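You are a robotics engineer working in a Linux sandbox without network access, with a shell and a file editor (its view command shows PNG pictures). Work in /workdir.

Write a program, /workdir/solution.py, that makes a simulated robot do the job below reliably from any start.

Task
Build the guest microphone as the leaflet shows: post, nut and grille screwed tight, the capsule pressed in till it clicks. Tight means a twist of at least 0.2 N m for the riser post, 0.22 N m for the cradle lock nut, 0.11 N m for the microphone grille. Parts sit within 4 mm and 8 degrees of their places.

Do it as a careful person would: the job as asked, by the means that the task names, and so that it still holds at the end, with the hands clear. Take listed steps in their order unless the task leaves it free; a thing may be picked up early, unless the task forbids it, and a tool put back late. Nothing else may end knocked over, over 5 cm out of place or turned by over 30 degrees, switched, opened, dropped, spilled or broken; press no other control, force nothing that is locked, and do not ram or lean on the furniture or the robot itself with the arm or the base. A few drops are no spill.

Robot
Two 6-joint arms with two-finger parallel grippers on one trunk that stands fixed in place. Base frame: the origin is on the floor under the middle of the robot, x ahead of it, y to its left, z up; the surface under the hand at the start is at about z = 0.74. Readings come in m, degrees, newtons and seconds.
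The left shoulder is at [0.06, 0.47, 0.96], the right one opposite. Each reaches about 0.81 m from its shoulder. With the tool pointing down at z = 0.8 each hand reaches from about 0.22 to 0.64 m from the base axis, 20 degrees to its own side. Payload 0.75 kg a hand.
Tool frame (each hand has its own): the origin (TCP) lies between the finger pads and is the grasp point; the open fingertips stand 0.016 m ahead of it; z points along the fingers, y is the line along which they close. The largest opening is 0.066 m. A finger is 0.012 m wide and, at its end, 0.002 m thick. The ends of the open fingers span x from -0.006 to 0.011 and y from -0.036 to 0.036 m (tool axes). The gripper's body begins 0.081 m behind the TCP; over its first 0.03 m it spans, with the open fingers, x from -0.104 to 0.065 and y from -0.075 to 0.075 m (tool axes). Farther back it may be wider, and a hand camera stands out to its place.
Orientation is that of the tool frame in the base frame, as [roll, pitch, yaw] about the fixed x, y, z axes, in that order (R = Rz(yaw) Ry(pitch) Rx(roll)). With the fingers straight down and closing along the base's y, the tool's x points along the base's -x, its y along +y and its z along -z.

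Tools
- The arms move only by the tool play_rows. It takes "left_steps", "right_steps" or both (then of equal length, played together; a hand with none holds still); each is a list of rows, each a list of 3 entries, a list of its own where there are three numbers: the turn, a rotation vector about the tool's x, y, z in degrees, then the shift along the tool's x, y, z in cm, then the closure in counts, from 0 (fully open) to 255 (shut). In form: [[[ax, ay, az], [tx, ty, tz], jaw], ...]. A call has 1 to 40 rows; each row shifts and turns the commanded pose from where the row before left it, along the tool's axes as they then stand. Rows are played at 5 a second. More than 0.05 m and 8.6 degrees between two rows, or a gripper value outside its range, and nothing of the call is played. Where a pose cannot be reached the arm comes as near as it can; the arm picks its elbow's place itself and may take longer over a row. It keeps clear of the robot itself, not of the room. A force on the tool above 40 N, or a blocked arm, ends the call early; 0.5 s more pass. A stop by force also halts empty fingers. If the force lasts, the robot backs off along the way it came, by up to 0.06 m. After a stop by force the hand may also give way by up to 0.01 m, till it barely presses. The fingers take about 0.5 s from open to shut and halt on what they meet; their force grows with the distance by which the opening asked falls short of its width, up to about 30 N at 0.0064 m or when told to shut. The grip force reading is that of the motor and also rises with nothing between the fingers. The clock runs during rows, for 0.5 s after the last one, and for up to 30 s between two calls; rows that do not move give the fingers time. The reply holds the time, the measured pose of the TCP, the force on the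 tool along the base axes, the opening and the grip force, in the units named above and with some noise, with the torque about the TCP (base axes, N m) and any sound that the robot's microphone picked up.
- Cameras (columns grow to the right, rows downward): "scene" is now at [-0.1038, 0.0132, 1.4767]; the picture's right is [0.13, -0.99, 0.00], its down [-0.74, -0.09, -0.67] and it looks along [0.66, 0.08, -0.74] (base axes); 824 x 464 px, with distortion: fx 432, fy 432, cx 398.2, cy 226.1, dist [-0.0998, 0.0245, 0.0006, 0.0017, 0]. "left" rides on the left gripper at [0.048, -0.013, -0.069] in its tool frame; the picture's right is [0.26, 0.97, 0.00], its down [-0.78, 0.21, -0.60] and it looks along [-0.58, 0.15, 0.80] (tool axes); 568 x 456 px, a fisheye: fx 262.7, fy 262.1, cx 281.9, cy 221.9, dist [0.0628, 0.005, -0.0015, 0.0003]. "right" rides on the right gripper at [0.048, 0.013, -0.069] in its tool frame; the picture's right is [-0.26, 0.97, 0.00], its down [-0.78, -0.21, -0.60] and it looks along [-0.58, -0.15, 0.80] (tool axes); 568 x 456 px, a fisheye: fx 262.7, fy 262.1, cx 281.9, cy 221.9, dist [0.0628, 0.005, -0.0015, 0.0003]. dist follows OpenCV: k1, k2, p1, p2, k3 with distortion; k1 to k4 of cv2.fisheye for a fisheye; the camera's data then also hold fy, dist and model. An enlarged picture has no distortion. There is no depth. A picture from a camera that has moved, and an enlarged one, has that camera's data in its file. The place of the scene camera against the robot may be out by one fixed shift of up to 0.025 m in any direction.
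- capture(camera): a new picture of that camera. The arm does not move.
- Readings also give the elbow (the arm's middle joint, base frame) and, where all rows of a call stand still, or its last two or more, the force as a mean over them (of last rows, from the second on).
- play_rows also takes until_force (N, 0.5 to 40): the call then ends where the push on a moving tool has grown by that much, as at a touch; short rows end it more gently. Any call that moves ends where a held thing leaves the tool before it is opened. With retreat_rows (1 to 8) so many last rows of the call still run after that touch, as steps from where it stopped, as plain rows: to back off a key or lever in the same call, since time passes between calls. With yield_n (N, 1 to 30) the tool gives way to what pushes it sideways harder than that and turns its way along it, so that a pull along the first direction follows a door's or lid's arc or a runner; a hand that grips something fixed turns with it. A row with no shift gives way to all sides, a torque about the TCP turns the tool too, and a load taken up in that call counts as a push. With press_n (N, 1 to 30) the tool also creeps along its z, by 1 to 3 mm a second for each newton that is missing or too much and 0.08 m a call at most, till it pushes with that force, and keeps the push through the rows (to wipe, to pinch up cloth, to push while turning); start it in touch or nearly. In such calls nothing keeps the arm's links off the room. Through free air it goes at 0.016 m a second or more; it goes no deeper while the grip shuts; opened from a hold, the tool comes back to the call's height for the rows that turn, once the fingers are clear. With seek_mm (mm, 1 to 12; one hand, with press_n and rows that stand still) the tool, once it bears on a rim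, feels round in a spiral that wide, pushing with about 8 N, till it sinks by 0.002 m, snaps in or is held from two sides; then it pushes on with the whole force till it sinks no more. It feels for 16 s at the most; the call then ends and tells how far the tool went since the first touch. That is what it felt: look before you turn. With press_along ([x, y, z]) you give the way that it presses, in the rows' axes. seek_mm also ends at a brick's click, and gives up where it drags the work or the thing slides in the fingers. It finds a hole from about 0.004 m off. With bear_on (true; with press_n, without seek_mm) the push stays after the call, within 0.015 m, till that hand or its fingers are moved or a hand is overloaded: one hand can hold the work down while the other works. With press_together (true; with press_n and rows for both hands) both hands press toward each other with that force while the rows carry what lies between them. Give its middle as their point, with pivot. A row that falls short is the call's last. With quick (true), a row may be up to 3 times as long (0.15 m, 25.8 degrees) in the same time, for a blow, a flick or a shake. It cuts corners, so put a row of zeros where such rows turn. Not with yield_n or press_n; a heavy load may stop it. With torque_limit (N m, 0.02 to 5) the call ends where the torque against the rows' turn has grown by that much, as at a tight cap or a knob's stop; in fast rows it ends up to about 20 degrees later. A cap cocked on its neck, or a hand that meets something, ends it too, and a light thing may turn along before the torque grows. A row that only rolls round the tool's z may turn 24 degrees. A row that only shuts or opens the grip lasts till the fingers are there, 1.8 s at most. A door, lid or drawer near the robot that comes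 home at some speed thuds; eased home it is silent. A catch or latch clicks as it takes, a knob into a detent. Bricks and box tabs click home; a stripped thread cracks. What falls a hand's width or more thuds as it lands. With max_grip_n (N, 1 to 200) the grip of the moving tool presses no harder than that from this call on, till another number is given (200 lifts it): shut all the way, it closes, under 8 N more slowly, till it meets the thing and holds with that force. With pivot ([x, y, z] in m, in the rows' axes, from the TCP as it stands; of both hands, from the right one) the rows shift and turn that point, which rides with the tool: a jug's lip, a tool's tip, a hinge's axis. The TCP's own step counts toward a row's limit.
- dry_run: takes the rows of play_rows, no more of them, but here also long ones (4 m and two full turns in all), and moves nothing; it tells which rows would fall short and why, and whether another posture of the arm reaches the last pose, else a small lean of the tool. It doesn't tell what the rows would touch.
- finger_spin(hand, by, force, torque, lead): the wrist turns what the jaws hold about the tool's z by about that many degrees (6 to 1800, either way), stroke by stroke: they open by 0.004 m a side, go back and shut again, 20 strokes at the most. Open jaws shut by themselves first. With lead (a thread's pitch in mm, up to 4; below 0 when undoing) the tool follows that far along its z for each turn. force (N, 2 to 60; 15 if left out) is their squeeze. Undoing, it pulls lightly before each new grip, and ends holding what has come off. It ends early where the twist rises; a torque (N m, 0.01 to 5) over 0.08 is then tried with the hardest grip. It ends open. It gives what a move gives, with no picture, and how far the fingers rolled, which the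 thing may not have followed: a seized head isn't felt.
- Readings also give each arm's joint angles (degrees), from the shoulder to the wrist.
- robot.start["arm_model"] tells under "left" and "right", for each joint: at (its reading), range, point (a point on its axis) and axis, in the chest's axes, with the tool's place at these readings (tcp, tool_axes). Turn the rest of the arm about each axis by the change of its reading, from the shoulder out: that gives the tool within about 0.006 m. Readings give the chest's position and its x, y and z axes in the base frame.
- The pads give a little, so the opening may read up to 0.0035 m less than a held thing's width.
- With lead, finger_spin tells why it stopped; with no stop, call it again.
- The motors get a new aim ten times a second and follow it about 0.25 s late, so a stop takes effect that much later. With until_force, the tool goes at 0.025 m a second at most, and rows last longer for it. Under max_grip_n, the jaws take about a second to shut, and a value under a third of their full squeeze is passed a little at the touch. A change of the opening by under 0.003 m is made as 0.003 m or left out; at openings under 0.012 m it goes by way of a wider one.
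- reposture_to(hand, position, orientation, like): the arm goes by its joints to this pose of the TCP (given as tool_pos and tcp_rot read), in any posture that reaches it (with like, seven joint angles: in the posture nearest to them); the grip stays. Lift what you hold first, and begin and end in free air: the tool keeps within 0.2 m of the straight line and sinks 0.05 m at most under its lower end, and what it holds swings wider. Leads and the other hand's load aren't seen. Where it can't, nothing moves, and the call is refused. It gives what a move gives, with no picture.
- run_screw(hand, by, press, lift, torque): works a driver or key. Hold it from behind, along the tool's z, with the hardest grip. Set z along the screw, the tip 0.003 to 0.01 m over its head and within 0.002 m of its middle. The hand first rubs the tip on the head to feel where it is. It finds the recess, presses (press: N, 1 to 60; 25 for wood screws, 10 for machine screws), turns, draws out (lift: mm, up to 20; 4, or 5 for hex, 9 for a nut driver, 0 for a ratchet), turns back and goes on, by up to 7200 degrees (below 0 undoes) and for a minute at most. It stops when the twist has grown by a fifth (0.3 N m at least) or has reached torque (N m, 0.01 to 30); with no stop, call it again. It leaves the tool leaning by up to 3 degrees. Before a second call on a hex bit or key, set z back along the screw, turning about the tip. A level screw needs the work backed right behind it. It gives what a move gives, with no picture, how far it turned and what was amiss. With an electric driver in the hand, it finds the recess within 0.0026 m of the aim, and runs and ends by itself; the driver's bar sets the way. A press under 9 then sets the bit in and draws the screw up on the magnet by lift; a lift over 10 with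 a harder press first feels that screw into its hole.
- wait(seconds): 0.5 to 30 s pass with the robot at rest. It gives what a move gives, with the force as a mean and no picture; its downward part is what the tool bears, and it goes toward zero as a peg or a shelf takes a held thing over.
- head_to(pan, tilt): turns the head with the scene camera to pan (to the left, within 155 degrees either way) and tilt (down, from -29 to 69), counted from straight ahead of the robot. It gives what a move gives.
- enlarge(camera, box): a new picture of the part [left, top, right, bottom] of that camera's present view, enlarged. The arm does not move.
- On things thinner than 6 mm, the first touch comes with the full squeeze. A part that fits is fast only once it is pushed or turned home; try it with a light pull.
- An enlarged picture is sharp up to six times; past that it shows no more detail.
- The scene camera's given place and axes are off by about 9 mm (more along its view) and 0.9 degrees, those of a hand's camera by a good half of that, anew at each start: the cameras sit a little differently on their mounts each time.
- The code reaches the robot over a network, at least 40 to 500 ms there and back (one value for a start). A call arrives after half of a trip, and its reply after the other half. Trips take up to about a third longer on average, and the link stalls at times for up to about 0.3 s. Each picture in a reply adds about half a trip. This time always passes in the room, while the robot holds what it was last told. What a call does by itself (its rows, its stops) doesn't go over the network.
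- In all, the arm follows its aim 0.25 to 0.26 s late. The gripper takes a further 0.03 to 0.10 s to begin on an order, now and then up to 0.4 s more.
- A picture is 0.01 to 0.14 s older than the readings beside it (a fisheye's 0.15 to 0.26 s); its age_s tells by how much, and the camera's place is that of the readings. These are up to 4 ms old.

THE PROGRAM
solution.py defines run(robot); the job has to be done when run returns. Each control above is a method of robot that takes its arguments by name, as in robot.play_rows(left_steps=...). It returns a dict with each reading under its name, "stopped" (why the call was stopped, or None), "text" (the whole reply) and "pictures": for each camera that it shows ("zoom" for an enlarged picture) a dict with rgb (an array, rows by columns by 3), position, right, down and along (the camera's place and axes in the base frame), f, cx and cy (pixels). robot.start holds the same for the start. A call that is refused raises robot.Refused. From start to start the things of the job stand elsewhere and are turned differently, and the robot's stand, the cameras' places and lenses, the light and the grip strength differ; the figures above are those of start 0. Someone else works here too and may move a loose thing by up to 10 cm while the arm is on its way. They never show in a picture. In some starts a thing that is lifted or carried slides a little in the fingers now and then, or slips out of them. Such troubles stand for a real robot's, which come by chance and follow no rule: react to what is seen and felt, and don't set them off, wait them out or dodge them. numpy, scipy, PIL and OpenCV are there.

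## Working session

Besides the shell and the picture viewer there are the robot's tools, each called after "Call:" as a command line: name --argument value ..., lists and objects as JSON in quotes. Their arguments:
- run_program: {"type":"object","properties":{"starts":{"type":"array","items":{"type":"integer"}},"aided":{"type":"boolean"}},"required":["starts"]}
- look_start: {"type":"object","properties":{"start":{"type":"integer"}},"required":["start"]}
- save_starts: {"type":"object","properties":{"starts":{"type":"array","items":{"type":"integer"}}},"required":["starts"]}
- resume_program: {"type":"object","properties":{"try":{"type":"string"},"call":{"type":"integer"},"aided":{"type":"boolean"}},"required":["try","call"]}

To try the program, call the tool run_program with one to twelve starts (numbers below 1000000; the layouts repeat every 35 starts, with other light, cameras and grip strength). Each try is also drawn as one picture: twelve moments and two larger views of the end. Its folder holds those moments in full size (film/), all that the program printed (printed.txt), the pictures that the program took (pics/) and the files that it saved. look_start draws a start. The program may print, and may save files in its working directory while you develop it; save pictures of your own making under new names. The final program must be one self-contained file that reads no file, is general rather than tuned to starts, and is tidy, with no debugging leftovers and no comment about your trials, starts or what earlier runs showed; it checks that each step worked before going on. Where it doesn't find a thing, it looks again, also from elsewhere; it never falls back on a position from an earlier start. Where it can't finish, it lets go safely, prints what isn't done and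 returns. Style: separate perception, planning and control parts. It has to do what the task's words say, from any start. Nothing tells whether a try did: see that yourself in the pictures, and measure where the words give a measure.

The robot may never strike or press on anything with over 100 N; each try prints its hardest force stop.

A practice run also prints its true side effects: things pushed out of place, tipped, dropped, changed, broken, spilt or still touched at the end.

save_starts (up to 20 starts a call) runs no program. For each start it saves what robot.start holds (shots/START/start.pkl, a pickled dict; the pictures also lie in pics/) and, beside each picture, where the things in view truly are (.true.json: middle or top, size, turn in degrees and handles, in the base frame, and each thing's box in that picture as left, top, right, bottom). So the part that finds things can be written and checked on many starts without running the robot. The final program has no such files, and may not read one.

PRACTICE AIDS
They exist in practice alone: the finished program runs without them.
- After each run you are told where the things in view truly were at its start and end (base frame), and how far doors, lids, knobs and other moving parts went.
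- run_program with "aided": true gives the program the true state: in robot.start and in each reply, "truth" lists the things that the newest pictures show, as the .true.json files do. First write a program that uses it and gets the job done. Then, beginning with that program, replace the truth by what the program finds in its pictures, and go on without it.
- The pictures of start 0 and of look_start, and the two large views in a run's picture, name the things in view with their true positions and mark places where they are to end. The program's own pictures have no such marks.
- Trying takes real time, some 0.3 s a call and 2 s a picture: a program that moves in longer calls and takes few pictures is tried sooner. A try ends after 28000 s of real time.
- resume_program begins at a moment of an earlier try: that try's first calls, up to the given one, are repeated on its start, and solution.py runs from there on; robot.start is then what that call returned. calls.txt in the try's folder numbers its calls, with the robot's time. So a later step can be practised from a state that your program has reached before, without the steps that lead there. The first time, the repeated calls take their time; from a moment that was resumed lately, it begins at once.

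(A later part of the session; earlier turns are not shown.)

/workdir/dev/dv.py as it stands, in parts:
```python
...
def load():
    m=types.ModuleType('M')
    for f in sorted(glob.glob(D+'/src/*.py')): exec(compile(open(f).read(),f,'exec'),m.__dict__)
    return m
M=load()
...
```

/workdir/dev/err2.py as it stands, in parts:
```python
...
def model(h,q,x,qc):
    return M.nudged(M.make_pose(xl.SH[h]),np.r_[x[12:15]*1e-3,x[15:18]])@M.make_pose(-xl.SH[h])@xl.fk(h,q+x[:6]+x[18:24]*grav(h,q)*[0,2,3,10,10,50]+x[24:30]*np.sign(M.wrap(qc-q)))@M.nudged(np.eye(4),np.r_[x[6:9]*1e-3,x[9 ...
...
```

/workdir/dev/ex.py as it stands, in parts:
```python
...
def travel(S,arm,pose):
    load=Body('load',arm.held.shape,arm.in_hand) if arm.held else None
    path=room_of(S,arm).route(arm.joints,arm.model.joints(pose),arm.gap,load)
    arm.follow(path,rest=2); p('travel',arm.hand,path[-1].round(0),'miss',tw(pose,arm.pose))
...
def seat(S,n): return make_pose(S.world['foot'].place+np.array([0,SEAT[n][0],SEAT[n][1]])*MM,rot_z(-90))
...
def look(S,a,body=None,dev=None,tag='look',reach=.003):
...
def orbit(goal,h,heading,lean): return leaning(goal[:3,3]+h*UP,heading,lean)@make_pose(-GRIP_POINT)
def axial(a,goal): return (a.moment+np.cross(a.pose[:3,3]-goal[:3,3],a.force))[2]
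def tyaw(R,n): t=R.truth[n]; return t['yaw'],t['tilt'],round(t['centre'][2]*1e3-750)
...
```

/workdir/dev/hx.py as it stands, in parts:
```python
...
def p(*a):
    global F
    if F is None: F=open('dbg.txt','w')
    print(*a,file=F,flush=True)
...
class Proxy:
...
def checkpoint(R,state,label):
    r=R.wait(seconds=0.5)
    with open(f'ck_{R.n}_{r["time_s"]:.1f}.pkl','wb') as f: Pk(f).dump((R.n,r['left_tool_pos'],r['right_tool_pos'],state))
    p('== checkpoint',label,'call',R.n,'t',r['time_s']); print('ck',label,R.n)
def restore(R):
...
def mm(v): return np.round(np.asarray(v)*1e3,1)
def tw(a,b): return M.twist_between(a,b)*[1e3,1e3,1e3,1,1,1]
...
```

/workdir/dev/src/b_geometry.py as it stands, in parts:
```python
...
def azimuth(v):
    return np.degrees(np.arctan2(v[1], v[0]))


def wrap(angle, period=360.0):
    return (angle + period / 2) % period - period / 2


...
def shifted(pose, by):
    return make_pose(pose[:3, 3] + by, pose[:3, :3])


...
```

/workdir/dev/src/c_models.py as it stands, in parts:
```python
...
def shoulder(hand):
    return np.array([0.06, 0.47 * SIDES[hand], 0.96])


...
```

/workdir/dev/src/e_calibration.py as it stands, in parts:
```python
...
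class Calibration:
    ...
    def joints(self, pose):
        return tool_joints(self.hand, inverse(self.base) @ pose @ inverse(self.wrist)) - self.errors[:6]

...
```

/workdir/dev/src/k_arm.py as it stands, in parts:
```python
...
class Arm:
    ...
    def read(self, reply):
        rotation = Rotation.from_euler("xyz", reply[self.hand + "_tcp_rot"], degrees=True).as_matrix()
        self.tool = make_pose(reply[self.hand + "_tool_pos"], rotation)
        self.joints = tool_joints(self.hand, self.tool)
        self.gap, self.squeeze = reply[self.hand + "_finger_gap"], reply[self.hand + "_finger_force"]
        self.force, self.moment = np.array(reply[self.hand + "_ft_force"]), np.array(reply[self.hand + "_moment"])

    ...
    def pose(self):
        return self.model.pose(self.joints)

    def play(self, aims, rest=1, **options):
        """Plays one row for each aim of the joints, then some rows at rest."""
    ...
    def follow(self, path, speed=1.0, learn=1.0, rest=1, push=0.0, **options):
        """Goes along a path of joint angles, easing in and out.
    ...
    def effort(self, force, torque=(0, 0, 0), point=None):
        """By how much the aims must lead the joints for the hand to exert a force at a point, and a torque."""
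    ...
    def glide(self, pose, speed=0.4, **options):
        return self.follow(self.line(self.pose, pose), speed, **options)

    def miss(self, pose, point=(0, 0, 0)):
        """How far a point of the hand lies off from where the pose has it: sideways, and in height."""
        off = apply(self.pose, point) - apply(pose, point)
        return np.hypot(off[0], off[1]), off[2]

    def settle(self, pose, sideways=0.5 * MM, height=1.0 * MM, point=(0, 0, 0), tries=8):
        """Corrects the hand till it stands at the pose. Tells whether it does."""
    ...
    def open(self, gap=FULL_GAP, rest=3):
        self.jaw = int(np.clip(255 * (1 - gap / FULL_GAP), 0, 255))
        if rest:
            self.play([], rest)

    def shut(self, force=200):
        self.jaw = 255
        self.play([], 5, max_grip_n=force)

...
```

View /workdir/dev/v/a.png

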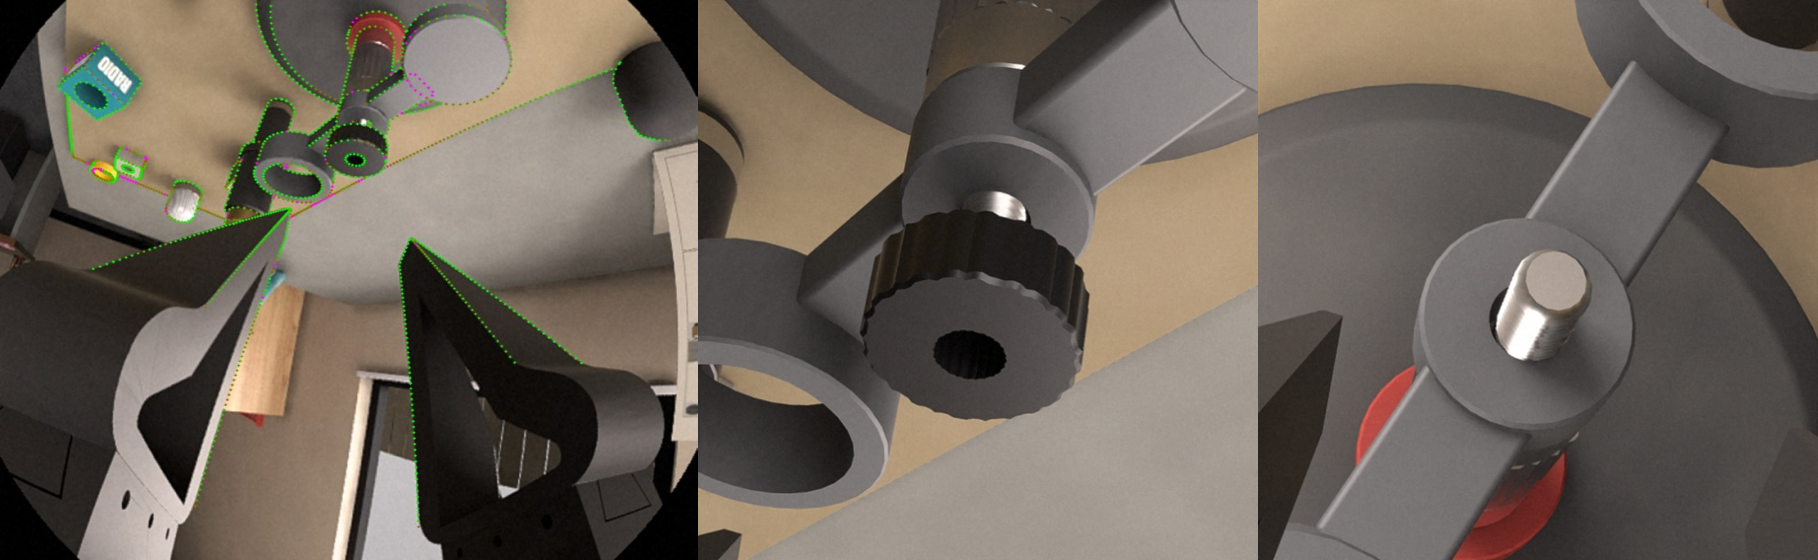

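```bash
cd /workdir; cat > solution.py <<'E'
import sys; sys.path.insert(0,'/workdir/dev')
from ex import *
import ex
def run(robot):
    R=Proxy(robot); S=restore(R); W=S.world
    n='nut'; a=S.arms['left']; goal=seat(S,n); c=azimuth(goal[:3,3]-shoulder(a.hand)); lean=35; h=.018; t0=time.time()
    def path(x,y): return [a.model.joints(orbit(goal,h,c+d,lean)) for d in np.linspace(x,y,int(abs(x-y)/5)+2)[1:]]
    a.open(.038); T=orbit(goal,h,c+50,lean); travel(S,a,shifted(T,.03*UP)); look(S,a,W[n],tag='pre'); a.glide(T); a.settle(T,1*MM,1*MM)
    b0=a.bias.copy()
    for i in range(26):
        y=tyaw(R,n)[0]; e0=tw(orbit(goal,h,c+50,lean),a.pose)[:3]
        a.jaw=255; a.play([],3,max_grip_n=9); g=a.gap; h=max(h-.00035,.01)
        a.follow(path(50,-50),1.1,learn=0,rest=0); e1=tw(orbit(goal,h,c-50,lean),a.pose)[:3]; m=axial(a,goal),a.moment@a.pose[:3,2]
        a.open(.038,1); a.follow(path(-50,50),1.1,learn=.5,rest=0)
        d=wrap(tyaw(R,n)[0]-y); p(i,d,tyaw(R,n)[1:],'cradle',tyaw(R,'cradle')[0],e0.round(1),e1.round(1),np.round(m,2),g,R.last['time_s'])
        if abs(d)<30: break
    p(time.time()-t0); look(S,a,W[n],tag='snug'); checkpoint(R,S,'nut snug')
    for f in (0,0,15,200,200,200,200):
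        a.follow(path(azimuth(a.pose[:3,2])-c,30)); a.settle(orbit(goal,h,c+30,lean),1*MM,1.5*MM,tries=3)
        if f: a.shut(f)
        out=[]
        for x in (30,15,0,-15):
            a.follow(path(x,x-15),.8,learn=0,rest=0); out.append((round(axial(a,goal),2),round(a.moment@a.pose[:3,2],2),a.gap,tyaw(R,n)[0]))
        p(f,*[tuple(map(float,o)) for o in out],tyaw(R,'post')[0],tyaw(R,'cradle')[0],tyaw(R,'foot')[0])
        a.open(.038)
    checkpoint(R,S,'nut tight')
E
```

```text
(no output)
```

Call:
resume_program --try "020_start1" --call 380 --aided true

```text
start 1: the program crashed; ended at 1056 s after 145 calls; force stops 0; side effects: none; picture: runs/021_start1/film.png
truly, at the start (base frame, m): red damping washer middle [0.437, 0.155, 0.754], turned -72.0 degrees; grey shock cradle middle [0.385, 0.301, 0.759], turned -90.0 degrees; red cradle bush middle [0.575, 0.292, 0.762], turned -12.0 degrees; microphone barrel middle [0.505, -0.136, 0.809], turned -90.0 degrees; teal station flag middle [0.351, -0.199, 0.766], turned 57.0 degrees; yellow marker ring middle [0.358, -0.409, 0.755], turned -116.0 degrees; foam windscreen middle [0.644, 0.12, 0.772], turned -108.0 degrees; riser post middle [0.573, 0.202, 0.761], turned -12.0 degrees; cradle lock nut middle [0.453, 0.212, 0.756], turned -151.0 degrees; microphone capsule middle [0.396, -0.055, 0.762], turned -3.0 degrees; microphone grille middle [0.481, -0.363, 0.774], turned -2.0 degrees; beige parts board middle [0.465, -0.015, 0.76], turned -90.0 degrees; cast microphone foot middle [0.505, -0.015, 0.772], turned -90.0 degrees
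truly, at the end (base frame, m): red damping washer middle [0.481, -0.02, 0.778], turned -29.0 degrees; grey shock cradle middle [0.477, -0.023, 0.848], turned -130.0 degrees; red cradle bush middle [0.575, 0.292, 0.762], turned -12.0 degrees; microphone barrel middle [0.505, -0.136, 0.809], turned -90.0 degrees; teal station flag middle [0.351, -0.199, 0.766], turned 57.0 degrees; yellow marker ring middle [0.358, -0.409, 0.755], turned -116.0 degrees; foam windscreen middle [0.644, 0.12, 0.772], turned -108.0 degrees; riser post middle [0.48, -0.019, 0.823], turned 25.0 degrees; cradle lock nut middle [0.48, -0.019, 0.856], turned 97.0 degrees; microphone capsule middle [0.396, -0.055, 0.762], turned -3.0 degrees; microphone grille middle [0.481, -0.363, 0.774], turned -2.0 degrees; cast microphone foot middle [0.48, -0.019, 0.772], turned -110.0 degrees; beige parts board middle [0.465, -0.015, 0.76], turned -90.0 degrees
ck nut snug 494
Traceback (most recent call last):
  File "solution.py", line 23, in run
    a.follow(path(x,x-15),.8,learn=0,rest=0); out.append((round(axial(a,goal),2),round(a.moment@a.pose[:3,2],2),a.gap,tyaw(R,n)[0]))
    ~~~~~~~~^^^^^^^^^^^^^^^^^^^^^^^^^^^^^^^^
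  File "/workdir/dev/src/k_arm.py", line 83, in follow
    reply = self.play(aims, rest, **options)
  File "/workdir/dev/src/k_arm.py", line 57, in play
    raise Trouble(f"the {self.hand} arm was stopped: {reply['stopped'] or 'out of reach'}")
M.Trouble: the left arm was stopped: stopped in row 3 (left hand): the held thing left the tool; the commanded pose is now the measured one
```

```bash
cd /workdir; d=$(ls -d runs/* | tail -1); echo $d; cut -c1-190 $d/dbg.txt; tail -5 $d/printed.txt
```

```text
runs/021_start1
restored /workdir/runs/020_start1/ck_380_640.9.pkl 0.2449489742783404
travel left [-55.  59.  29.  29.  74. -64.] miss [-1.    0.57  1.47 -0.1   0.24 -0.04]
locate 0.72 [-0.05 -0.19 -0.01  0.01 -0.06  0.04]
   nut 0.81 [-0.3 -0.3  0.1] tilt 1.4
0 -104.0 (0, 113) cradle -91.0 [0.5 1.  2.6] [ 0.3 -0.5  3.9] [ 0.13 -0.02] 0.0238 670.6
1 -90.0 (0, 113) cradle -91.0 [-1.  -1.3  3.7] [ 0.2 -1.   1.5] [ 0.13 -0.02] 0.0247 684.6
2 -89.0 (0, 113) cradle -91.0 [0.5 0.3 2. ] [-0.1 -0.5 -0. ] [ 0.1  -0.01] 0.0247 698.4
3 -91.0 (0, 113) cradle -92.0 [0.6 0.1 1.2] [ 0.3 -0.4 -1.4] [ 0.13 -0.  ] 0.0245 712.2
4 -89.0 (0, 112) cradle -92.0 [0.3 0.5 0.4] [-0.  -0.4 -0.5] [ 0.14 -0.02] 0.0247 726.1
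5 -90.0 (0, 112) cradle -92.0 [0.3 0.7 0.4] [-0.1 -1.5 -1. ] [ 0.12 -0.02] 0.0247 740.1
6 -91.0 (0, 112) cradle -93.0 [-0.4  0.2 -0.3] [-0.2 -1.3 -2.2] [ 0.11 -0.06] 0.0247 754.1
7 -90.0 (0, 111) cradle -93.0 [-0.1  0.3 -0.9] [-0.  -1.3 -0.4] [ 0.1  -0.01] 0.0247 768.4
8 -89.0 (0, 111) cradle -93.0 [ 0.1 -0.5  0.2] [-0.  -0.8 -1.4] [0.1 0. ] 0.025 782.2
9 -91.0 (0, 111) cradle -93.0 [-0.7 -0.3  0.4] [-0.  -0.9 -1.3] [ 0.13 -0.05] 0.0247 796.0
10 -90.0 (0, 110) cradle -94.0 [0.3 0.9 0.1] [-0.2 -1.  -1.2] [ 0.12 -0.02] 0.0247 809.9
11 -90.0 (0, 110) cradle -94.0 [-0.1 -0.2  0.7] [-0.2 -0.6  0.1] [ 0.11 -0.01] 0.0247 823.9
12 -89.0 (0, 110) cradle -94.0 [-0.3  0.  -0.1] [-0.2  0.3 -3.6] [ 0.13 -0.08] 0.0247 837.7
13 -91.0 (0, 109) cradle -94.0 [-0.1  1.  -0.2] [-0.4 -1.2 -1.8] [ 0.1  -0.05] 0.0247 851.6
14 -90.0 (0, 109) cradle -94.0 [-0.8  0.6  0. ] [-0.5 -1.8 -1.8] [ 0.1  -0.02] 0.0247 865.6
15 -90.0 (0, 109) cradle -95.0 [0.4 0.3 0.6] [-0.5 -2.1 -1.5] [ 0.11 -0.02] 0.0247 879.6
16 -90.0 (0, 108) cradle -95.0 [-0.4  0.6  0. ] [-0.6 -1.4 -1.7] [ 0.11 -0.04] 0.025 893.8
17 -90.0 (0, 108) cradle -95.0 [-0.4  0.4 -0.3] [-0.3 -1.6 -1.8] [ 0.1  -0.04] 0.0247 907.6
18 -90.0 (0, 108) cradle -95.0 [-1.1  0.1  0.6] [-0.6 -1.9 -1.9] [ 0.12 -0.06] 0.025 921.3
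19 -90.0 (0, 108) cradle -95.0 [-0.1  0.1  0.1] [-0.6 -3.  -1.8] [ 0.08 -0.02] 0.025 935.1
20 -91.0 (0, 107) cradle -95.0 [ 0.  -0.5 -0.8] [-0.3 -1.4 -1.2] [ 0.09 -0.03] 0.025 949.2
21 -89.0 (0, 107) cradle -95.0 [-0.4  0.2  0.4] [-0.5 -1.5 -1.6] [ 0.11 -0.04] 0.025 963.3
22 -90.0 (0, 107) cradle -96.0 [-0.5 -0.1 -0.3] [-0.6 -1.9 -1.1] [ 0.1  -0.03] 0.025 977.4
23 -65.0 (0, 106) cradle -105.0 [ 0.1 -0.1 -0.6] [-0.1  0.3 -0.2] [ 0.13 -0.08] 0.025 991.2
24 -10.0 (0, 106) cradle -113.0 [-0.2  0.4  0. ] [-8.1 -8.5  1.3] [ 0.17 -0.1 ] 0.0252 1005.3
691.4732582569122
locate 0.31 [ 0.4   0.17 -0.2  -0.19 -0.11 -0.3 ]
   nut 0.48 [-16.6  -5.7  -0.1] tilt 5.1
== checkpoint nut snug call 494 t 1006.7
0 (0.03, 0.02, 0.0379, 119.0) (-0.0, 0.01, 0.0379, 119.0) (0.02, 0.03, 0.0379, 120.0) (0.03, 0.03, 0.0379, 120.0) 42.0 -113.0 -96.0
0 (0.05, -0.02, 0.0379, 120.0) (-0.01, -0.0, 0.0379, 120.0) (0.02, 0.03, 0.0379, 120.0) (0.02, 0.01, 0.0379, 120.0) 42.0 -113.0 -96.0
15 (0.11, 0.02, 0.0235, 120.0) (0.25, -0.11, 0.024, 119.0) (0.26, -0.08, 0.0247, 114.0) (0.15, -0.02, 0.023, 112.0) 38.0 -118.0 -99.0
   # 525 play_rows ['stopped in row 3 (left hand): the held thing left the tool; the commanded pose is now the measured one']
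  File "/workdir/dev/src/k_arm.py", line 83, in follow
    reply = self.play(aims, rest, **options)
  File "/workdir/dev/src/k_arm.py", line 57, in play
    raise Trouble(f"the {self.hand} arm was stopped: {reply['stopped'] or 'out of reach'}")
M.Trouble: the left arm was stopped: stopped in row 3 (left hand): the held thing left the tool; the commanded pose is now the measured one
```

```bash
cd /workdir/runs/021_start1; ls . film; python -c "
import cv2,numpy as np,glob
l=[cv2.imread('o001_pre.jpg')[:,:852],cv2.imread('o002_snug.jpg')[:,:852]]
cv2.imwrite('/workdir/dev/v/a.png',np.hstack(l))"
```

```text
.:
calls.txt
ck_494_1006.7.pkl
dbg.txt
film
film.png
o001_pre.jpg
o002_snug.jpg
pics
printed.txt
solution.py

film:
00_544s.png
01_574s.png
02_604s.png
03_673s.png
04_712s.png
05_754s.png
06_796s.png
07_840s.png
08_887s.png
09_985s.png
10_1037s.png
11_1056s.png
```

View /workdir/dev/v/a.png

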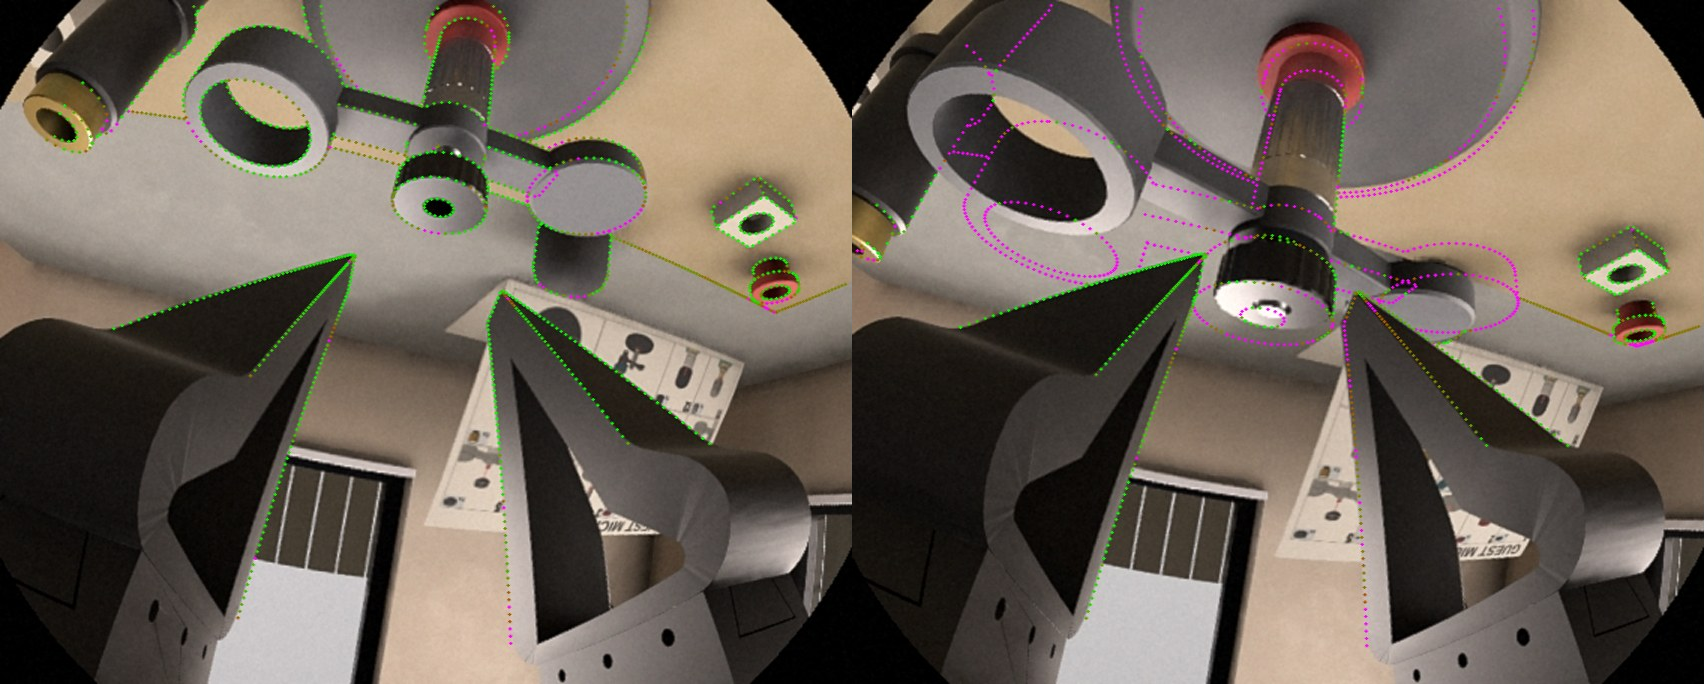

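```bash
cd /workdir/runs/021_start1; sed -n '478,497p' calls.txt
```

```text
478 956.9 s play_rows
479 957.9 s play_rows
480 963.3 s play_rows
481 965.5 s play_rows
482 971.0 s play_rows
483 972.0 s play_rows
484 977.4 s play_rows
485 979.4 s play_rows
486 984.8 s play_rows
487 985.8 s play_rows
488 991.2 s play_rows
489 993.3 s play_rows
490 998.7 s play_rows
491 999.9 s play_rows
492 1005.3 s play_rows
493 1005.4 s capture
494 1006.7 s wait
495 1008.3 s play_rows
496 1009.5 s play_rows
497 1010.9 s play_rows
```

```bash
cd /workdir
cat > solution.py <<'E'
import sys; sys.path.insert(0,'/workdir/dev')
from ex import *
import ex
def run(robot):
    R=Proxy(robot); S=restore(R); W=S.world
    n='nut'; a=S.arms['left']; goal=seat(S,n); c=azimuth(goal[:3,3]-shoulder(a.hand)); lean=30; h=.010
    a.read(R.start)
    def path(x,y): return [a.model.joints(orbit(goal,h,c+d,lean)) for d in np.linspace(x,y,int(abs(x-y)/5)+2)[1:]]
    def ys(): return [tyaw(R,k)[0] for k in ('nut','post','cradle','foot')],mm(R.truth['foot']['centre'][:2])
    p(ys())
    for f in (0,200):
        a.follow(path(azimuth(a.pose[:3,2])-c,25)); a.follow(path(25,20)); p(a.settle(orbit(goal,h,c+20,lean),.7*MM,1.5*MM,GRIP_POINT,tries=5))
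        if f: a.shut(f)
        for x in range(20,-30,-4 if f else -8):
            a.follow(path(x,x-(4 if f else 8)),.8,learn=0,rest=0,push=a.effort(-6*UP) if f else 0)
            p(f,x,round(azimuth(a.pose[:3,2])-c,1),round(axial(a,goal),2),round(-a.moment@a.pose[:3,2]/np.cos(np.radians(lean)),2),a.force,a.gap,*ys())
        a.open(.038)
E
```

```text
(no output)
```

Call:
resume_program --try "021_start1" --call 488 --aided true

```text
start 1: the program ran to its end; ended at 1026 s after 29 calls; force stops 0; side effects: none; picture: runs/022_start1/film.png
truly, at the start (base frame, m): red damping washer middle [0.437, 0.155, 0.754], turned -72.0 degrees; grey shock cradle middle [0.385, 0.301, 0.759], turned -90.0 degrees; red cradle bush middle [0.575, 0.292, 0.762], turned -12.0 degrees; microphone barrel middle [0.505, -0.136, 0.809], turned -90.0 degrees; teal station flag middle [0.351, -0.199, 0.766], turned 57.0 degrees; yellow marker ring middle [0.358, -0.409, 0.755], turned -116.0 degrees; foam windscreen middle [0.644, 0.12, 0.772], turned -108.0 degrees; riser post middle [0.573, 0.202, 0.761], turned -12.0 degrees; cradle lock nut middle [0.453, 0.212, 0.756], turned -151.0 degrees; microphone capsule middle [0.396, -0.055, 0.762], turned -3.0 degrees; microphone grille middle [0.481, -0.363, 0.774], turned -2.0 degrees; beige parts board middle [0.465, -0.015, 0.76], turned -90.0 degrees; cast microphone foot middle [0.505, -0.015, 0.772], turned -90.0 degrees
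truly, at the end (base frame, m): red damping washer middle [0.504, -0.015, 0.778], turned -11.0 degrees; grey shock cradle middle [0.502, -0.019, 0.848], turned -117.0 degrees; red cradle bush middle [0.575, 0.292, 0.762], turned -12.0 degrees; microphone barrel middle [0.505, -0.136, 0.809], turned -90.0 degrees; teal station flag middle [0.351, -0.199, 0.766], turned 57.0 degrees; yellow marker ring middle [0.358, -0.409, 0.755], turned -116.0 degrees; foam windscreen middle [0.644, 0.12, 0.772], turned -108.0 degrees; riser post middle [0.504, -0.014, 0.823], turned 39.0 degrees; cradle lock nut middle [0.504, -0.014, 0.856], turned 101.0 degrees; microphone capsule middle [0.396, -0.055, 0.762], turned -3.0 degrees; microphone grille middle [0.481, -0.363, 0.774], turned -2.0 degrees; cast microphone foot middle [0.504, -0.014, 0.772], turned -91.0 degrees; beige parts board middle [0.465, -0.015, 0.76], turned -90.0 degrees
```

```bash
cd /workdir; d=$(ls -d runs/* | tail -1); echo $d; cut -c1-190 $d/dbg.txt; tail -5 $d/printed.txt
```

```text
runs/022_start1
restored /workdir/runs/021_start1/ck_494_1006.7.pkl 16.40000000000002
([130.0, 50.0, -105.0, -90.0], array([505., -15.]))
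True
0 20 12.5 0.02 -0.01 [ 4.7 -5.9 -1. ] 0.0384 [130.0, 50.0, -105.0, -90.0] [505. -15.]
0 12 3.8 -0.02 -0.04 [ 4.  -5.1 -0.5] 0.0384 [130.0, 50.0, -105.0, -90.0] [505. -15.]
0 4 -4.2 0.01 -0.0 [ 1.5 -1.2 -0.7] 0.0384 [130.0, 50.0, -105.0, -90.0] [505. -15.]
0 -4 -12.0 0.03 -0.02 [-3.4  3.6  0.1] 0.0384 [130.0, 50.0, -105.0, -90.0] [505. -15.]
0 -12 -19.9 0.05 -0.0 [-5.1  4.6  0.1] 0.0384 [130.0, 50.0, -105.0, -90.0] [505. -15.]
0 -20 -27.4 0.03 -0.05 [-4.6  4.3 -0.3] 0.0384 [130.0, 50.0, -105.0, -90.0] [505. -15.]
0 -28 -35.3 0.09 0.02 [-4.8  4.6 -0.5] 0.0384 [130.0, 50.0, -105.0, -90.0] [505. -15.]
True
200 20 15.5 0.18 -0.0 [ 11.1 -12.2   1.7] 0.0233 [127.0, 49.0, -106.0, -90.0] [505. -15.]
200 16 11.3 0.26 0.16 [ 10.8 -12.8   1. ] 0.0233 [124.0, 48.0, -107.0, -90.0] [505. -15.]
200 12 7.5 0.28 0.19 [ 5.5 -7.2  0.1] 0.0233 [120.0, 46.0, -109.0, -90.0] [505. -15.]
200 8 3.8 0.34 0.29 [ 9.4 -9.8  1. ] 0.0233 [117.0, 45.0, -110.0, -90.0] [505. -14.]
200 4 -0.2 0.29 0.32 [ 8.8 -8.6  1.4] 0.0233 [113.0, 44.0, -112.0, -90.0] [505. -14.]
200 0 -3.9 0.41 0.38 [ 7.1 -8.2 -0.9] 0.0233 [110.0, 43.0, -113.0, -90.0] [505. -14.]
200 -4 -7.9 0.47 0.42 [ 3.9 -5.7 -0.1] 0.0233 [106.0, 41.0, -114.0, -91.0] [504. -14.]
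200 -8 -12.2 0.56 0.44 [ 0.  -2.2  0.8] 0.0235 [103.0, 40.0, -116.0, -91.0] [504. -14.]
200 -12 -15.5 0.33 0.26 [ 0.1 -2.8  1. ] 0.024 [102.0, 40.0, -116.0, -91.0] [504. -14.]
200 -16 -19.6 0.43 0.38 [-1.7  0.4  1.7] 0.0242 [102.0, 40.0, -117.0, -91.0] [504. -14.]
200 -20 -23.4 0.36 0.26 [-3.   2.2  2.7] 0.0247 [101.0, 39.0, -117.0, -91.0] [504. -14.]
200 -24 -27.0 0.31 0.23 [-4.3  2.   3. ] 0.0247 [101.0, 39.0, -117.0, -91.0] [504. -14.]
200 -28 -31.4 0.22 0.13 [-3.1  0.9  1.5] 0.0247 [101.0, 39.0, -117.0, -91.0] [504. -14.]
```

```bash
cd /workdir
cat > solution.py <<'E'
import sys; sys.path.insert(0,'/workdir/dev')
from ex import *
import ex
def run(robot):
    R=Proxy(robot); S=restore(R); W=S.world
    n='post'; a=S.arms['left']; goal=seat(S,n); c=azimuth(goal[:3,3]-shoulder(a.hand))
    def path(x,y): return [a.model.joints(orbit(goal,h,c+d,lean)) for d in np.linspace(x,y,int(abs(x-y)/5)+2)[1:]]
    def ys(): return [tyaw(R,k)[0] for k in ('post','foot')],mm(R.truth['foot']['centre'][:2])
    h=.04; lean=35; a.follow(path(-50,-35))
    for lean,h in ((50,.02),(50,.014),(50,.009),(35,.009)):
        out=[]
        for x in (-40,-25,-10):
            T=orbit(goal,h,c+x,lean); a.glide(shifted(T,.002*UP),.8); a.settle(T,.8*MM,.8*MM,GRIP_POINT,4); a.shut(); out.append((a.gap,float(mm(a.miss(T,GRIP_POINT)[1])),tyaw(R,'post')[0])); a.open(.034)
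        p(lean,h,out)
    lean,h=40,.009
    for rep in range(2):
        T=orbit(goal,h,c+15,lean); a.glide(shifted(T,.002*UP),.8); a.settle(T,.8*MM,.8*MM,GRIP_POINT,4); a.shut()
        for x in range(15,-35,-5):
            a.follow(path(x,x-5),.8,learn=0,rest=0,push=a.effort(-2*UP))
            p(x,round(azimuth(a.pose[:3,2])-c,1),round(axial(a,goal),2),round(-a.moment@a.pose[:3,2]/np.cos(np.radians(lean)),2),a.force,a.gap,*ys())
        a.open(.034)
E
```

```text
(no output)
```

Call:
resume_program --try "017_start1" --call 312 --aided true

```text
start 1: the program ran to its end; ended at 688 s after 101 calls; force stops 0; side effects: gm damper is still touched; picture: runs/023_start1/film.png
truly, at the start (base frame, m): red damping washer middle [0.437, 0.155, 0.754], turned -72.0 degrees; grey shock cradle middle [0.385, 0.301, 0.759], turned -90.0 degrees; red cradle bush middle [0.575, 0.292, 0.762], turned -12.0 degrees; microphone barrel middle [0.505, -0.136, 0.809], turned -90.0 degrees; teal station flag middle [0.351, -0.199, 0.766], turned 57.0 degrees; yellow marker ring middle [0.358, -0.409, 0.755], turned -116.0 degrees; foam windscreen middle [0.644, 0.12, 0.772], turned -108.0 degrees; riser post middle [0.573, 0.202, 0.761], turned -12.0 degrees; cradle lock nut middle [0.453, 0.212, 0.756], turned -151.0 degrees; microphone capsule middle [0.396, -0.055, 0.762], turned -3.0 degrees; microphone grille middle [0.481, -0.363, 0.774], turned -2.0 degrees; beige parts board middle [0.465, -0.015, 0.76], turned -90.0 degrees; cast microphone foot middle [0.505, -0.015, 0.772], turned -90.0 degrees
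truly, at the end (base frame, m): red damping washer middle [0.505, -0.015, 0.778], turned -10.0 degrees; grey shock cradle middle [0.385, 0.301, 0.759], turned -90.0 degrees; red cradle bush middle [0.575, 0.292, 0.762], turned -12.0 degrees; microphone barrel middle [0.505, -0.136, 0.809], turned -90.0 degrees; teal station flag middle [0.351, -0.199, 0.766], turned 57.0 degrees; yellow marker ring middle [0.358, -0.409, 0.755], turned -116.0 degrees; foam windscreen middle [0.644, 0.12, 0.772], turned -108.0 degrees; riser post middle [0.505, -0.015, 0.823], turned 32.0 degrees; cradle lock nut middle [0.453, 0.212, 0.756], turned -151.0 degrees; microphone capsule middle [0.396, -0.055, 0.762], turned -3.0 degrees; microphone grille middle [0.481, -0.363, 0.774], turned -2.0 degrees; cast microphone foot middle [0.505, -0.015, 0.772], turned -90.0 degrees; beige parts board middle [0.465, -0.015, 0.76], turned -90.0 degrees
```

```bash
cd /workdir; d=$(ls -d runs/* | tail -1); echo $d; cut -c1-190 $d/dbg.txt; tail -5 $d/printed.txt
```

```text
runs/023_start1
restored /workdir/runs/017_start1/ck_312_545.8.pkl 0.10000000000000026
50 0.02 [(0.0211, -1.2, 60.0), (0.0214, -0.4, 60.0), (0.0209, 2.0, 60.0)]
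50 0.014 [(0.0211, -0.1, 60.0), (0.0216, -0.6, 60.0), (0.0211, 1.2, 60.0)]
50 0.009 [(0.0206, -0.8, 61.0), (0.0216, 1.0, 61.0), (0.0204, -0.2, 61.0)]
35 0.009 [(0.0211, 0.3, 61.0), (0.0214, 0.1, 61.0), (0.0206, -0.1, 61.0)]
15 9.8 0.19 0.01 [ 5.5 -6.3  1.7] 0.0211 [61.0, -90.0] [505. -15.]
10 5.3 0.06 -0.04 [ 5.2 -6.1  1.4] 0.0209 [60.0, -90.0] [505. -15.]
5 0.3 -0.03 -0.22 [ 2.7 -2.4  1.6] 0.0204 [60.0, -90.0] [505. -15.]
0 -4.8 0.19 0.03 [ 2.5 -3.3 -3.6] 0.0199 [59.0, -90.0] [505. -15.]
-5 -9.8 0.33 0.11 [-0.2  0.3  2.6] 0.0199 [56.0, -90.0] [505. -15.]
-10 -14.7 0.54 0.33 [-3.7  1.4  3.8] 0.0202 [53.0, -90.0] [505. -15.]
-15 -19.4 0.42 0.34 [-2.5  1.   2.5] 0.0204 [51.0, -90.0] [505. -15.]
-20 -24.3 0.39 0.27 [-2.8  1.8  3.7] 0.0209 [51.0, -90.0] [505. -15.]
-25 -29.6 0.32 0.18 [-2.9  2.5  3.2] 0.0211 [51.0, -90.0] [505. -15.]
-30 -34.2 0.28 0.24 [-5.5  3.6  4. ] 0.0214 [50.0, -90.0] [505. -15.]
15 10.7 0.26 0.12 [ 0.  -2.4  3.5] 0.0214 [50.0, -90.0] [505. -15.]
10 5.4 0.14 0.01 [ 3.1 -3.2  2. ] 0.0214 [50.0, -90.0] [505. -15.]
5 0.3 0.08 -0.01 [ 4.7 -5.1  0.2] 0.0211 [50.0, -90.0] [505. -15.]
0 -4.6 0.04 -0.07 [ 1.4 -1.2 -2.7] 0.0209 [50.0, -90.0] [505. -15.]
-5 -9.5 -0.04 -0.18 [-2.5  2.7  1.9] 0.0204 [50.0, -90.0] [505. -15.]
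-10 -14.7 0.26 0.06 [-5.2  4.7  3.8] 0.0199 [50.0, -90.0] [505. -15.]
-15 -20.2 0.08 0.16 [-5.2  4.   4.1] 0.0199 [45.0, -90.0] [505. -15.]
-20 -24.4 0.3 0.08 [-4.7  3.5  3. ] 0.0199 [41.0, -90.0] [505. -15.]
-25 -29.6 0.32 0.26 [-5.9  4.9  3.7] 0.0199 [37.0, -90.0] [505. -15.]
-30 -33.9 0.3 0.23 [-3.2  2.   2.6] 0.0199 [32.0, -90.0] [505. -15.]
```

```bash
cd /workdir
tail -1 runs/023_start1/calls.txt
cat > solution.py <<'E'
import sys; sys.path.insert(0,'/workdir/dev')
from ex import *
import ex
def run(robot):
    R=Proxy(robot); S=restore(R); W=S.world
    n='post'; a=S.arms['left']; goal=seat(S,n); c=azimuth(goal[:3,3]-shoulder(a.hand))
    def path(x,y): return [a.model.joints(orbit(goal,h,c+d,lean)) for d in np.linspace(x,y,int(abs(x-y)/5)+2)[1:]]
    def ys(): return [tyaw(R,k)[0] for k in ('post','washer','foot')],mm(R.truth['foot']['centre'][:2])
    h=.04; lean=35; a.follow(path(-50,0))
    lean,h=40,.0105
    for rep in range(4):
        x0=wrap(tyaw(R,n)[0]-64.5-10,45)+10
        T=orbit(goal,h,c+x0,lean); a.follow(path(azimuth(a.pose[:3,2])-c,x0+4)); a.glide(T,.8); ok=a.settle(T,.8*MM,.8*MM,GRIP_POINT,4); a.shut(); p('rep',rep,ok,x0,a.gap,ys())
        for x in x0-np.arange(8)*4:
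            a.follow(path(x,x-4),.8,learn=0,rest=0)
            p(round(azimuth(a.pose[:3,2])-c,1),round(axial(a,goal),2),round(-a.moment@a.pose[:3,2]/np.cos(np.radians(lean)),2),a.force,tw(orbit(goal,h,c+x-4,lean),a.pose).round(1),a.gap,*ys())
            if a.gap>.0207 and x<x0-9: break
        a.open(.034)
E
```

```text
413 687.7 s play_rows
```

Call:
resume_program --try "017_start1" --call 312 --aided true

```text
start 1: the program ran to its end; ended at 607 s after 47 calls; force stops 0; side effects: none; picture: runs/024_start1/film.png
truly, at the start (base frame, m): red damping washer middle [0.437, 0.155, 0.754], turned -72.0 degrees; grey shock cradle middle [0.385, 0.301, 0.759], turned -90.0 degrees; red cradle bush middle [0.575, 0.292, 0.762], turned -12.0 degrees; microphone barrel middle [0.505, -0.136, 0.809], turned -90.0 degrees; teal station flag middle [0.351, -0.199, 0.766], turned 57.0 degrees; yellow marker ring middle [0.358, -0.409, 0.755], turned -116.0 degrees; foam windscreen middle [0.644, 0.12, 0.772], turned -108.0 degrees; riser post middle [0.573, 0.202, 0.761], turned -12.0 degrees; cradle lock nut middle [0.453, 0.212, 0.756], turned -151.0 degrees; microphone capsule middle [0.396, -0.055, 0.762], turned -3.0 degrees; microphone grille middle [0.481, -0.363, 0.774], turned -2.0 degrees; beige parts board middle [0.465, -0.015, 0.76], turned -90.0 degrees; cast microphone foot middle [0.505, -0.015, 0.772], turned -90.0 degrees
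truly, at the end (base frame, m): red damping washer middle [0.506, -0.015, 0.778], turned -8.0 degrees; grey shock cradle middle [0.385, 0.301, 0.759], turned -90.0 degrees; red cradle bush middle [0.575, 0.292, 0.762], turned -12.0 degrees; microphone barrel middle [0.505, -0.136, 0.809], turned -90.0 degrees; teal station flag middle [0.351, -0.199, 0.766], turned 57.0 degrees; yellow marker ring middle [0.358, -0.409, 0.755], turned -116.0 degrees; foam windscreen middle [0.644, 0.12, 0.772], turned -108.0 degrees; riser post middle [0.505, -0.015, 0.823], turned 54.0 degrees; cradle lock nut middle [0.453, 0.212, 0.756], turned -151.0 degrees; microphone capsule middle [0.396, -0.055, 0.762], turned -3.0 degrees; microphone grille middle [0.481, -0.363, 0.774], turned -2.0 degrees; cast microphone foot middle [0.505, -0.015, 0.772], turned -90.0 degrees; beige parts board middle [0.465, -0.015, 0.76], turned -90.0 degrees
```

```bash
cd /workdir; d=$(ls -d runs/* | tail -1); echo $d; cut -c1-190 $d/dbg.txt; tail -5 $d/printed.txt
```

```text
runs/024_start1
restored /workdir/runs/017_start1/ck_312_545.8.pkl 0.10000000000000026
rep 0 False -4.5 0.0209 ([60.0, -7.0, -90.0], array([505., -15.]))
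-7.6 0.2 0.09 [-0.9 -0.3  1. ] [ 0.3 -0.6  0.6 -0.1 -0.2  0.8] 0.0209 [59.0, -7.0, -90.0] [505. -15.]
-11.9 0.15 0.09 [-0.6  1.1  0. ] [ 0.2 -0.4  0.8 -0.1 -0.1  0.5] 0.0211 [59.0, -7.0, -90.0] [505. -15.]
-15.8 0.27 0.11 [-1.3  0.2  0.1] [-0.1  0.   0.9 -0.3 -0.2  0.7] 0.0211 [58.0, -7.0, -90.0] [505. -15.]
-20.1 0.29 0.08 [-2.5  1.4  0.5] [-0.  -0.2  0.9 -0.4  0.3  0.8] 0.0214 [56.0, -7.0, -90.0] [505. -15.]
rep 1 True -8.5 0.0209 ([56.0, -7.0, -90.0], array([505., -15.]))
-11.9 0.07 0.05 [-0.4  0.   0.2] [-0.8  1.3 -0.1  0.2  0.   0.6] 0.0211 [56.0, -7.0, -90.0] [505. -15.]
-16.4 0.23 0.08 [-5.2  4.4 -0.6] [-0.5  1.4 -0.3  0.2  0.3  0.3] 0.0211 [56.0, -7.0, -90.0] [505. -15.]
-20.4 0.31 0.15 [-5.4  2.7 -0.2] [-0.5  1.6 -0.2  0.3  0.6  0.7] 0.0214 [56.0, -7.0, -90.0] [505. -15.]
-23.8 0.37 0.18 [-3.1  1.   0.4] [-0.5  1.5 -0.1 -0.1  0.4  1.1] 0.0214 [56.0, -8.0, -90.0] [505. -15.]
rep 2 False -9.5 0.0209 ([55.0, -8.0, -90.0], array([505., -15.]))
-12.7 0.19 0.09 [-2.8  2.2  1.4] [ 0.3 -0.6  1.  -0.  -0.1  0.7] 0.0209 [55.0, -8.0, -90.0] [505. -15.]
-17.2 0.23 0.04 [-4.2  2.3  1.8] [-0.2 -0.1  1.2 -0.3 -0.1  0.3] 0.0211 [55.0, -8.0, -90.0] [505. -15.]
-20.8 0.36 0.19 [-2.5  0.8  1. ] [-0.2 -0.1  1.1 -0.2  0.2  1. ] 0.0214 [55.0, -8.0, -90.0] [505. -15.]
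-24.8 0.42 0.29 [-2.   1.4  2.2] [ 0.3 -0.5  1.  -0.5  0.4  1.4] 0.0214 [55.0, -8.0, -90.0] [505. -15.]
rep 3 False -9.5 0.0209 ([55.0, -8.0, -90.0], array([505., -15.]))
-13.1 0.25 0.1 [-3.6  1.9 -0.9] [ 0.3 -0.5  2.5 -0.3 -0.1  0.5] 0.0209 [55.0, -8.0, -90.0] [505. -15.]
-17.0 0.22 0.12 [-4.5  3.3  1.4] [ 0.1 -0.6  2.6 -0.2 -0.1  0.4] 0.0211 [55.0, -8.0, -90.0] [505. -15.]
-20.9 0.31 0.18 [-3.9  3.3  1.6] [ 0.3 -0.9  2.6 -0.4  0.   0.7] 0.0211 [55.0, -8.0, -90.0] [505. -15.]
-24.7 0.39 0.22 [-4.2  1.8  0.8] [ 0.3 -1.4  2.2 -0.6  0.3  1.3] 0.0214 [54.0, -8.0, -90.0] [505. -15.]
```

```bash
cd /workdir; cat >> dev/hx.py <<'E'
def force_restore(R,pat):
    class U(pickle.Unpickler):
        def persistent_load(s,i): return R if i[0]=='robot' else M.SHAPES[i[1]] if i[0]=='shape' else M.GRIPS[i[1]][min(i[2],len(M.GRIPS[i[1]])-1)]
    n,l,r,S=U(open(glob.glob('/workdir/runs/'+pat)[0],'rb')).load()
    for a in S.arms.values():
        j=a.joints; a.read(R.start)
        if abs(j-a.joints).max()>.3: a.aim=a.joints+a.bias
    return S
E
cat > solution.py <<'E'
import sys; sys.path.insert(0,'/workdir/dev')
from ex import *
import ex
def run(robot):
    R=Proxy(robot); S=force_restore(R,'017_start1/ck_312*'); W=S.world
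    n='post'; a=S.arms['left']; goal=seat(S,n); c=azimuth(goal[:3,3]-shoulder(a.hand))
    def path(x,y): return [a.model.joints(orbit(goal,h,c+d,lean)) for d in np.linspace(x,y,int(abs(x-y)/5)+2)[1:]]
    def ys(): return [tyaw(R,k)[0] for k in ('post','washer','foot')],mm(R.truth['foot']['centre'][:2])
    lean,h=50,.009
    for rep in range(3):
        x0=wrap(tyaw(R,n)[0]-65.5-30,45)+30 if rep else 12.5
        lean=42; h=.012; a.follow(path(azimuth(a.pose[:3,2])-c,x0+4)); h=.0088; T=orbit(goal,h,c+x0,lean); a.glide(T,.8); ok=a.settle(T,.8*MM,.6*MM,GRIP_POINT,5); a.shut(); p('rep',rep,ok,x0,a.gap,ys())
        for x in x0-np.arange(12)*4:
            a.follow(path(x,x-4),.8,learn=0,rest=0,push=a.effort(-1*UP))
            p(round(azimuth(a.pose[:3,2])-c,1),round(axial(a,goal),2),round(-a.moment@a.pose[:3,2]/np.cos(np.radians(lean)),2),a.force,tw(orbit(goal,h,c+x-4,lean),a.pose).round(1),a.gap,*ys())
            if a.gap>.0207 and x<x0-9: break
        if rep==0: p(R.r['text'][:100],[k for k in R.r if not k.startswith(('left','right'))])
        a.open(.034)
E
```

```text
(no output)
```

Call:
resume_program --try "023_start1" --call 413 --aided true

```text
start 1: the program crashed; ended at 691 s after 1 calls; force stops 0; side effects: gm damper is still touched; picture: runs/025_start1/film.png
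truly, at the start (base frame, m): red damping washer middle [0.437, 0.155, 0.754], turned -72.0 degrees; grey shock cradle middle [0.385, 0.301, 0.759], turned -90.0 degrees; red cradle bush middle [0.575, 0.292, 0.762], turned -12.0 degrees; microphone barrel middle [0.505, -0.136, 0.809], turned -90.0 degrees; teal station flag middle [0.351, -0.199, 0.766], turned 57.0 degrees; yellow marker ring middle [0.358, -0.409, 0.755], turned -116.0 degrees; foam windscreen middle [0.644, 0.12, 0.772], turned -108.0 degrees; riser post middle [0.573, 0.202, 0.761], turned -12.0 degrees; cradle lock nut middle [0.453, 0.212, 0.756], turned -151.0 degrees; microphone capsule middle [0.396, -0.055, 0.762], turned -3.0 degrees; microphone grille middle [0.481, -0.363, 0.774], turned -2.0 degrees; beige parts board middle [0.465, -0.015, 0.76], turned -90.0 degrees; cast microphone foot middle [0.505, -0.015, 0.772], turned -90.0 degrees
truly, at the end (base frame, m): red damping washer middle [0.505, -0.015, 0.778], turned -9.0 degrees; grey shock cradle middle [0.385, 0.301, 0.759], turned -90.0 degrees; red cradle bush middle [0.575, 0.292, 0.762], turned -12.0 degrees; microphone barrel middle [0.505, -0.136, 0.809], turned -90.0 degrees; teal station flag middle [0.351, -0.199, 0.766], turned 57.0 degrees; yellow marker ring middle [0.358, -0.409, 0.755], turned -116.0 degrees; foam windscreen middle [0.644, 0.12, 0.772], turned -108.0 degrees; riser post middle [0.505, -0.015, 0.823], turned 32.0 degrees; cradle lock nut middle [0.453, 0.212, 0.756], turned -151.0 degrees; microphone capsule middle [0.396, -0.055, 0.762], turned -3.0 degrees; microphone grille middle [0.481, -0.363, 0.774], turned -2.0 degrees; cast microphone foot middle [0.505, -0.015, 0.772], turned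 -90.0 degrees; beige parts board middle [0.465, -0.015, 0.76], turned -90.0 degrees
Traceback (most recent call last):
  File "solution.py", line 12, in run
    lean=42; h=.012; a.follow(path(azimuth(a.pose[:3,2])-c,x0+4)); h=.0088; T=orbit(goal,h,c+x0,lean); a.glide(T,.8); ok=a.settle(T,.8*MM,.6*MM,GRIP_POINT,5); a.shut(); p('rep',rep,ok,x0,a.gap,ys())
                     ~~~~~~~~^^^^^^^^^^^^^^^^^^^^^^^^^^^^^^^^^^^^
  File "/workdir/dev/src/k_arm.py", line 83, in follow
    reply = self.play(aims, rest, **options)
  File "/workdir/dev/src/k_arm.py", line 57, in play
    raise Trouble(f"the {self.hand} arm was stopped: {reply['stopped'] or 'out of reach'}")
M.Trouble: the left arm was stopped: stopped in row 13 (left hand): the held thing left the tool; the commanded pose is now the measured one
```

```bash
cd /workdir; d=$(ls -d runs/* | tail -1); echo $d; cut -c1-190 $d/dbg.txt; tail -5 $d/printed.txt
```

```text
runs/025_start1
   # 1 play_rows ['stopped in row 13 (left hand): the held thing left the tool; the commanded pose is now the measured one']
  File "/workdir/dev/src/k_arm.py", line 83, in follow
    reply = self.play(aims, rest, **options)
  File "/workdir/dev/src/k_arm.py", line 57, in play
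    raise Trouble(f"the {self.hand} arm was stopped: {reply['stopped'] or 'out of reach'}")
M.Trouble: the left arm was stopped: stopped in row 13 (left hand): the held thing left the tool; the commanded pose is now the measured one
```

```bash
cd /workdir; python - <<'E'
s=open('solution.py').read()
s=s.replace("    lean,h=50,.009\n","""    lean,h=50,.009
    a.open(.04)
    try: a.glide(shifted(a.pose,.005*UP))
    except Trouble: pass
""")
s=s.replace("        a.open(.034)","        a.open(.04); a.glide(shifted(a.pose,.004*UP),learn=.3)")
open('solution.py','w').write(s)
E
```

```text
(no output)
```

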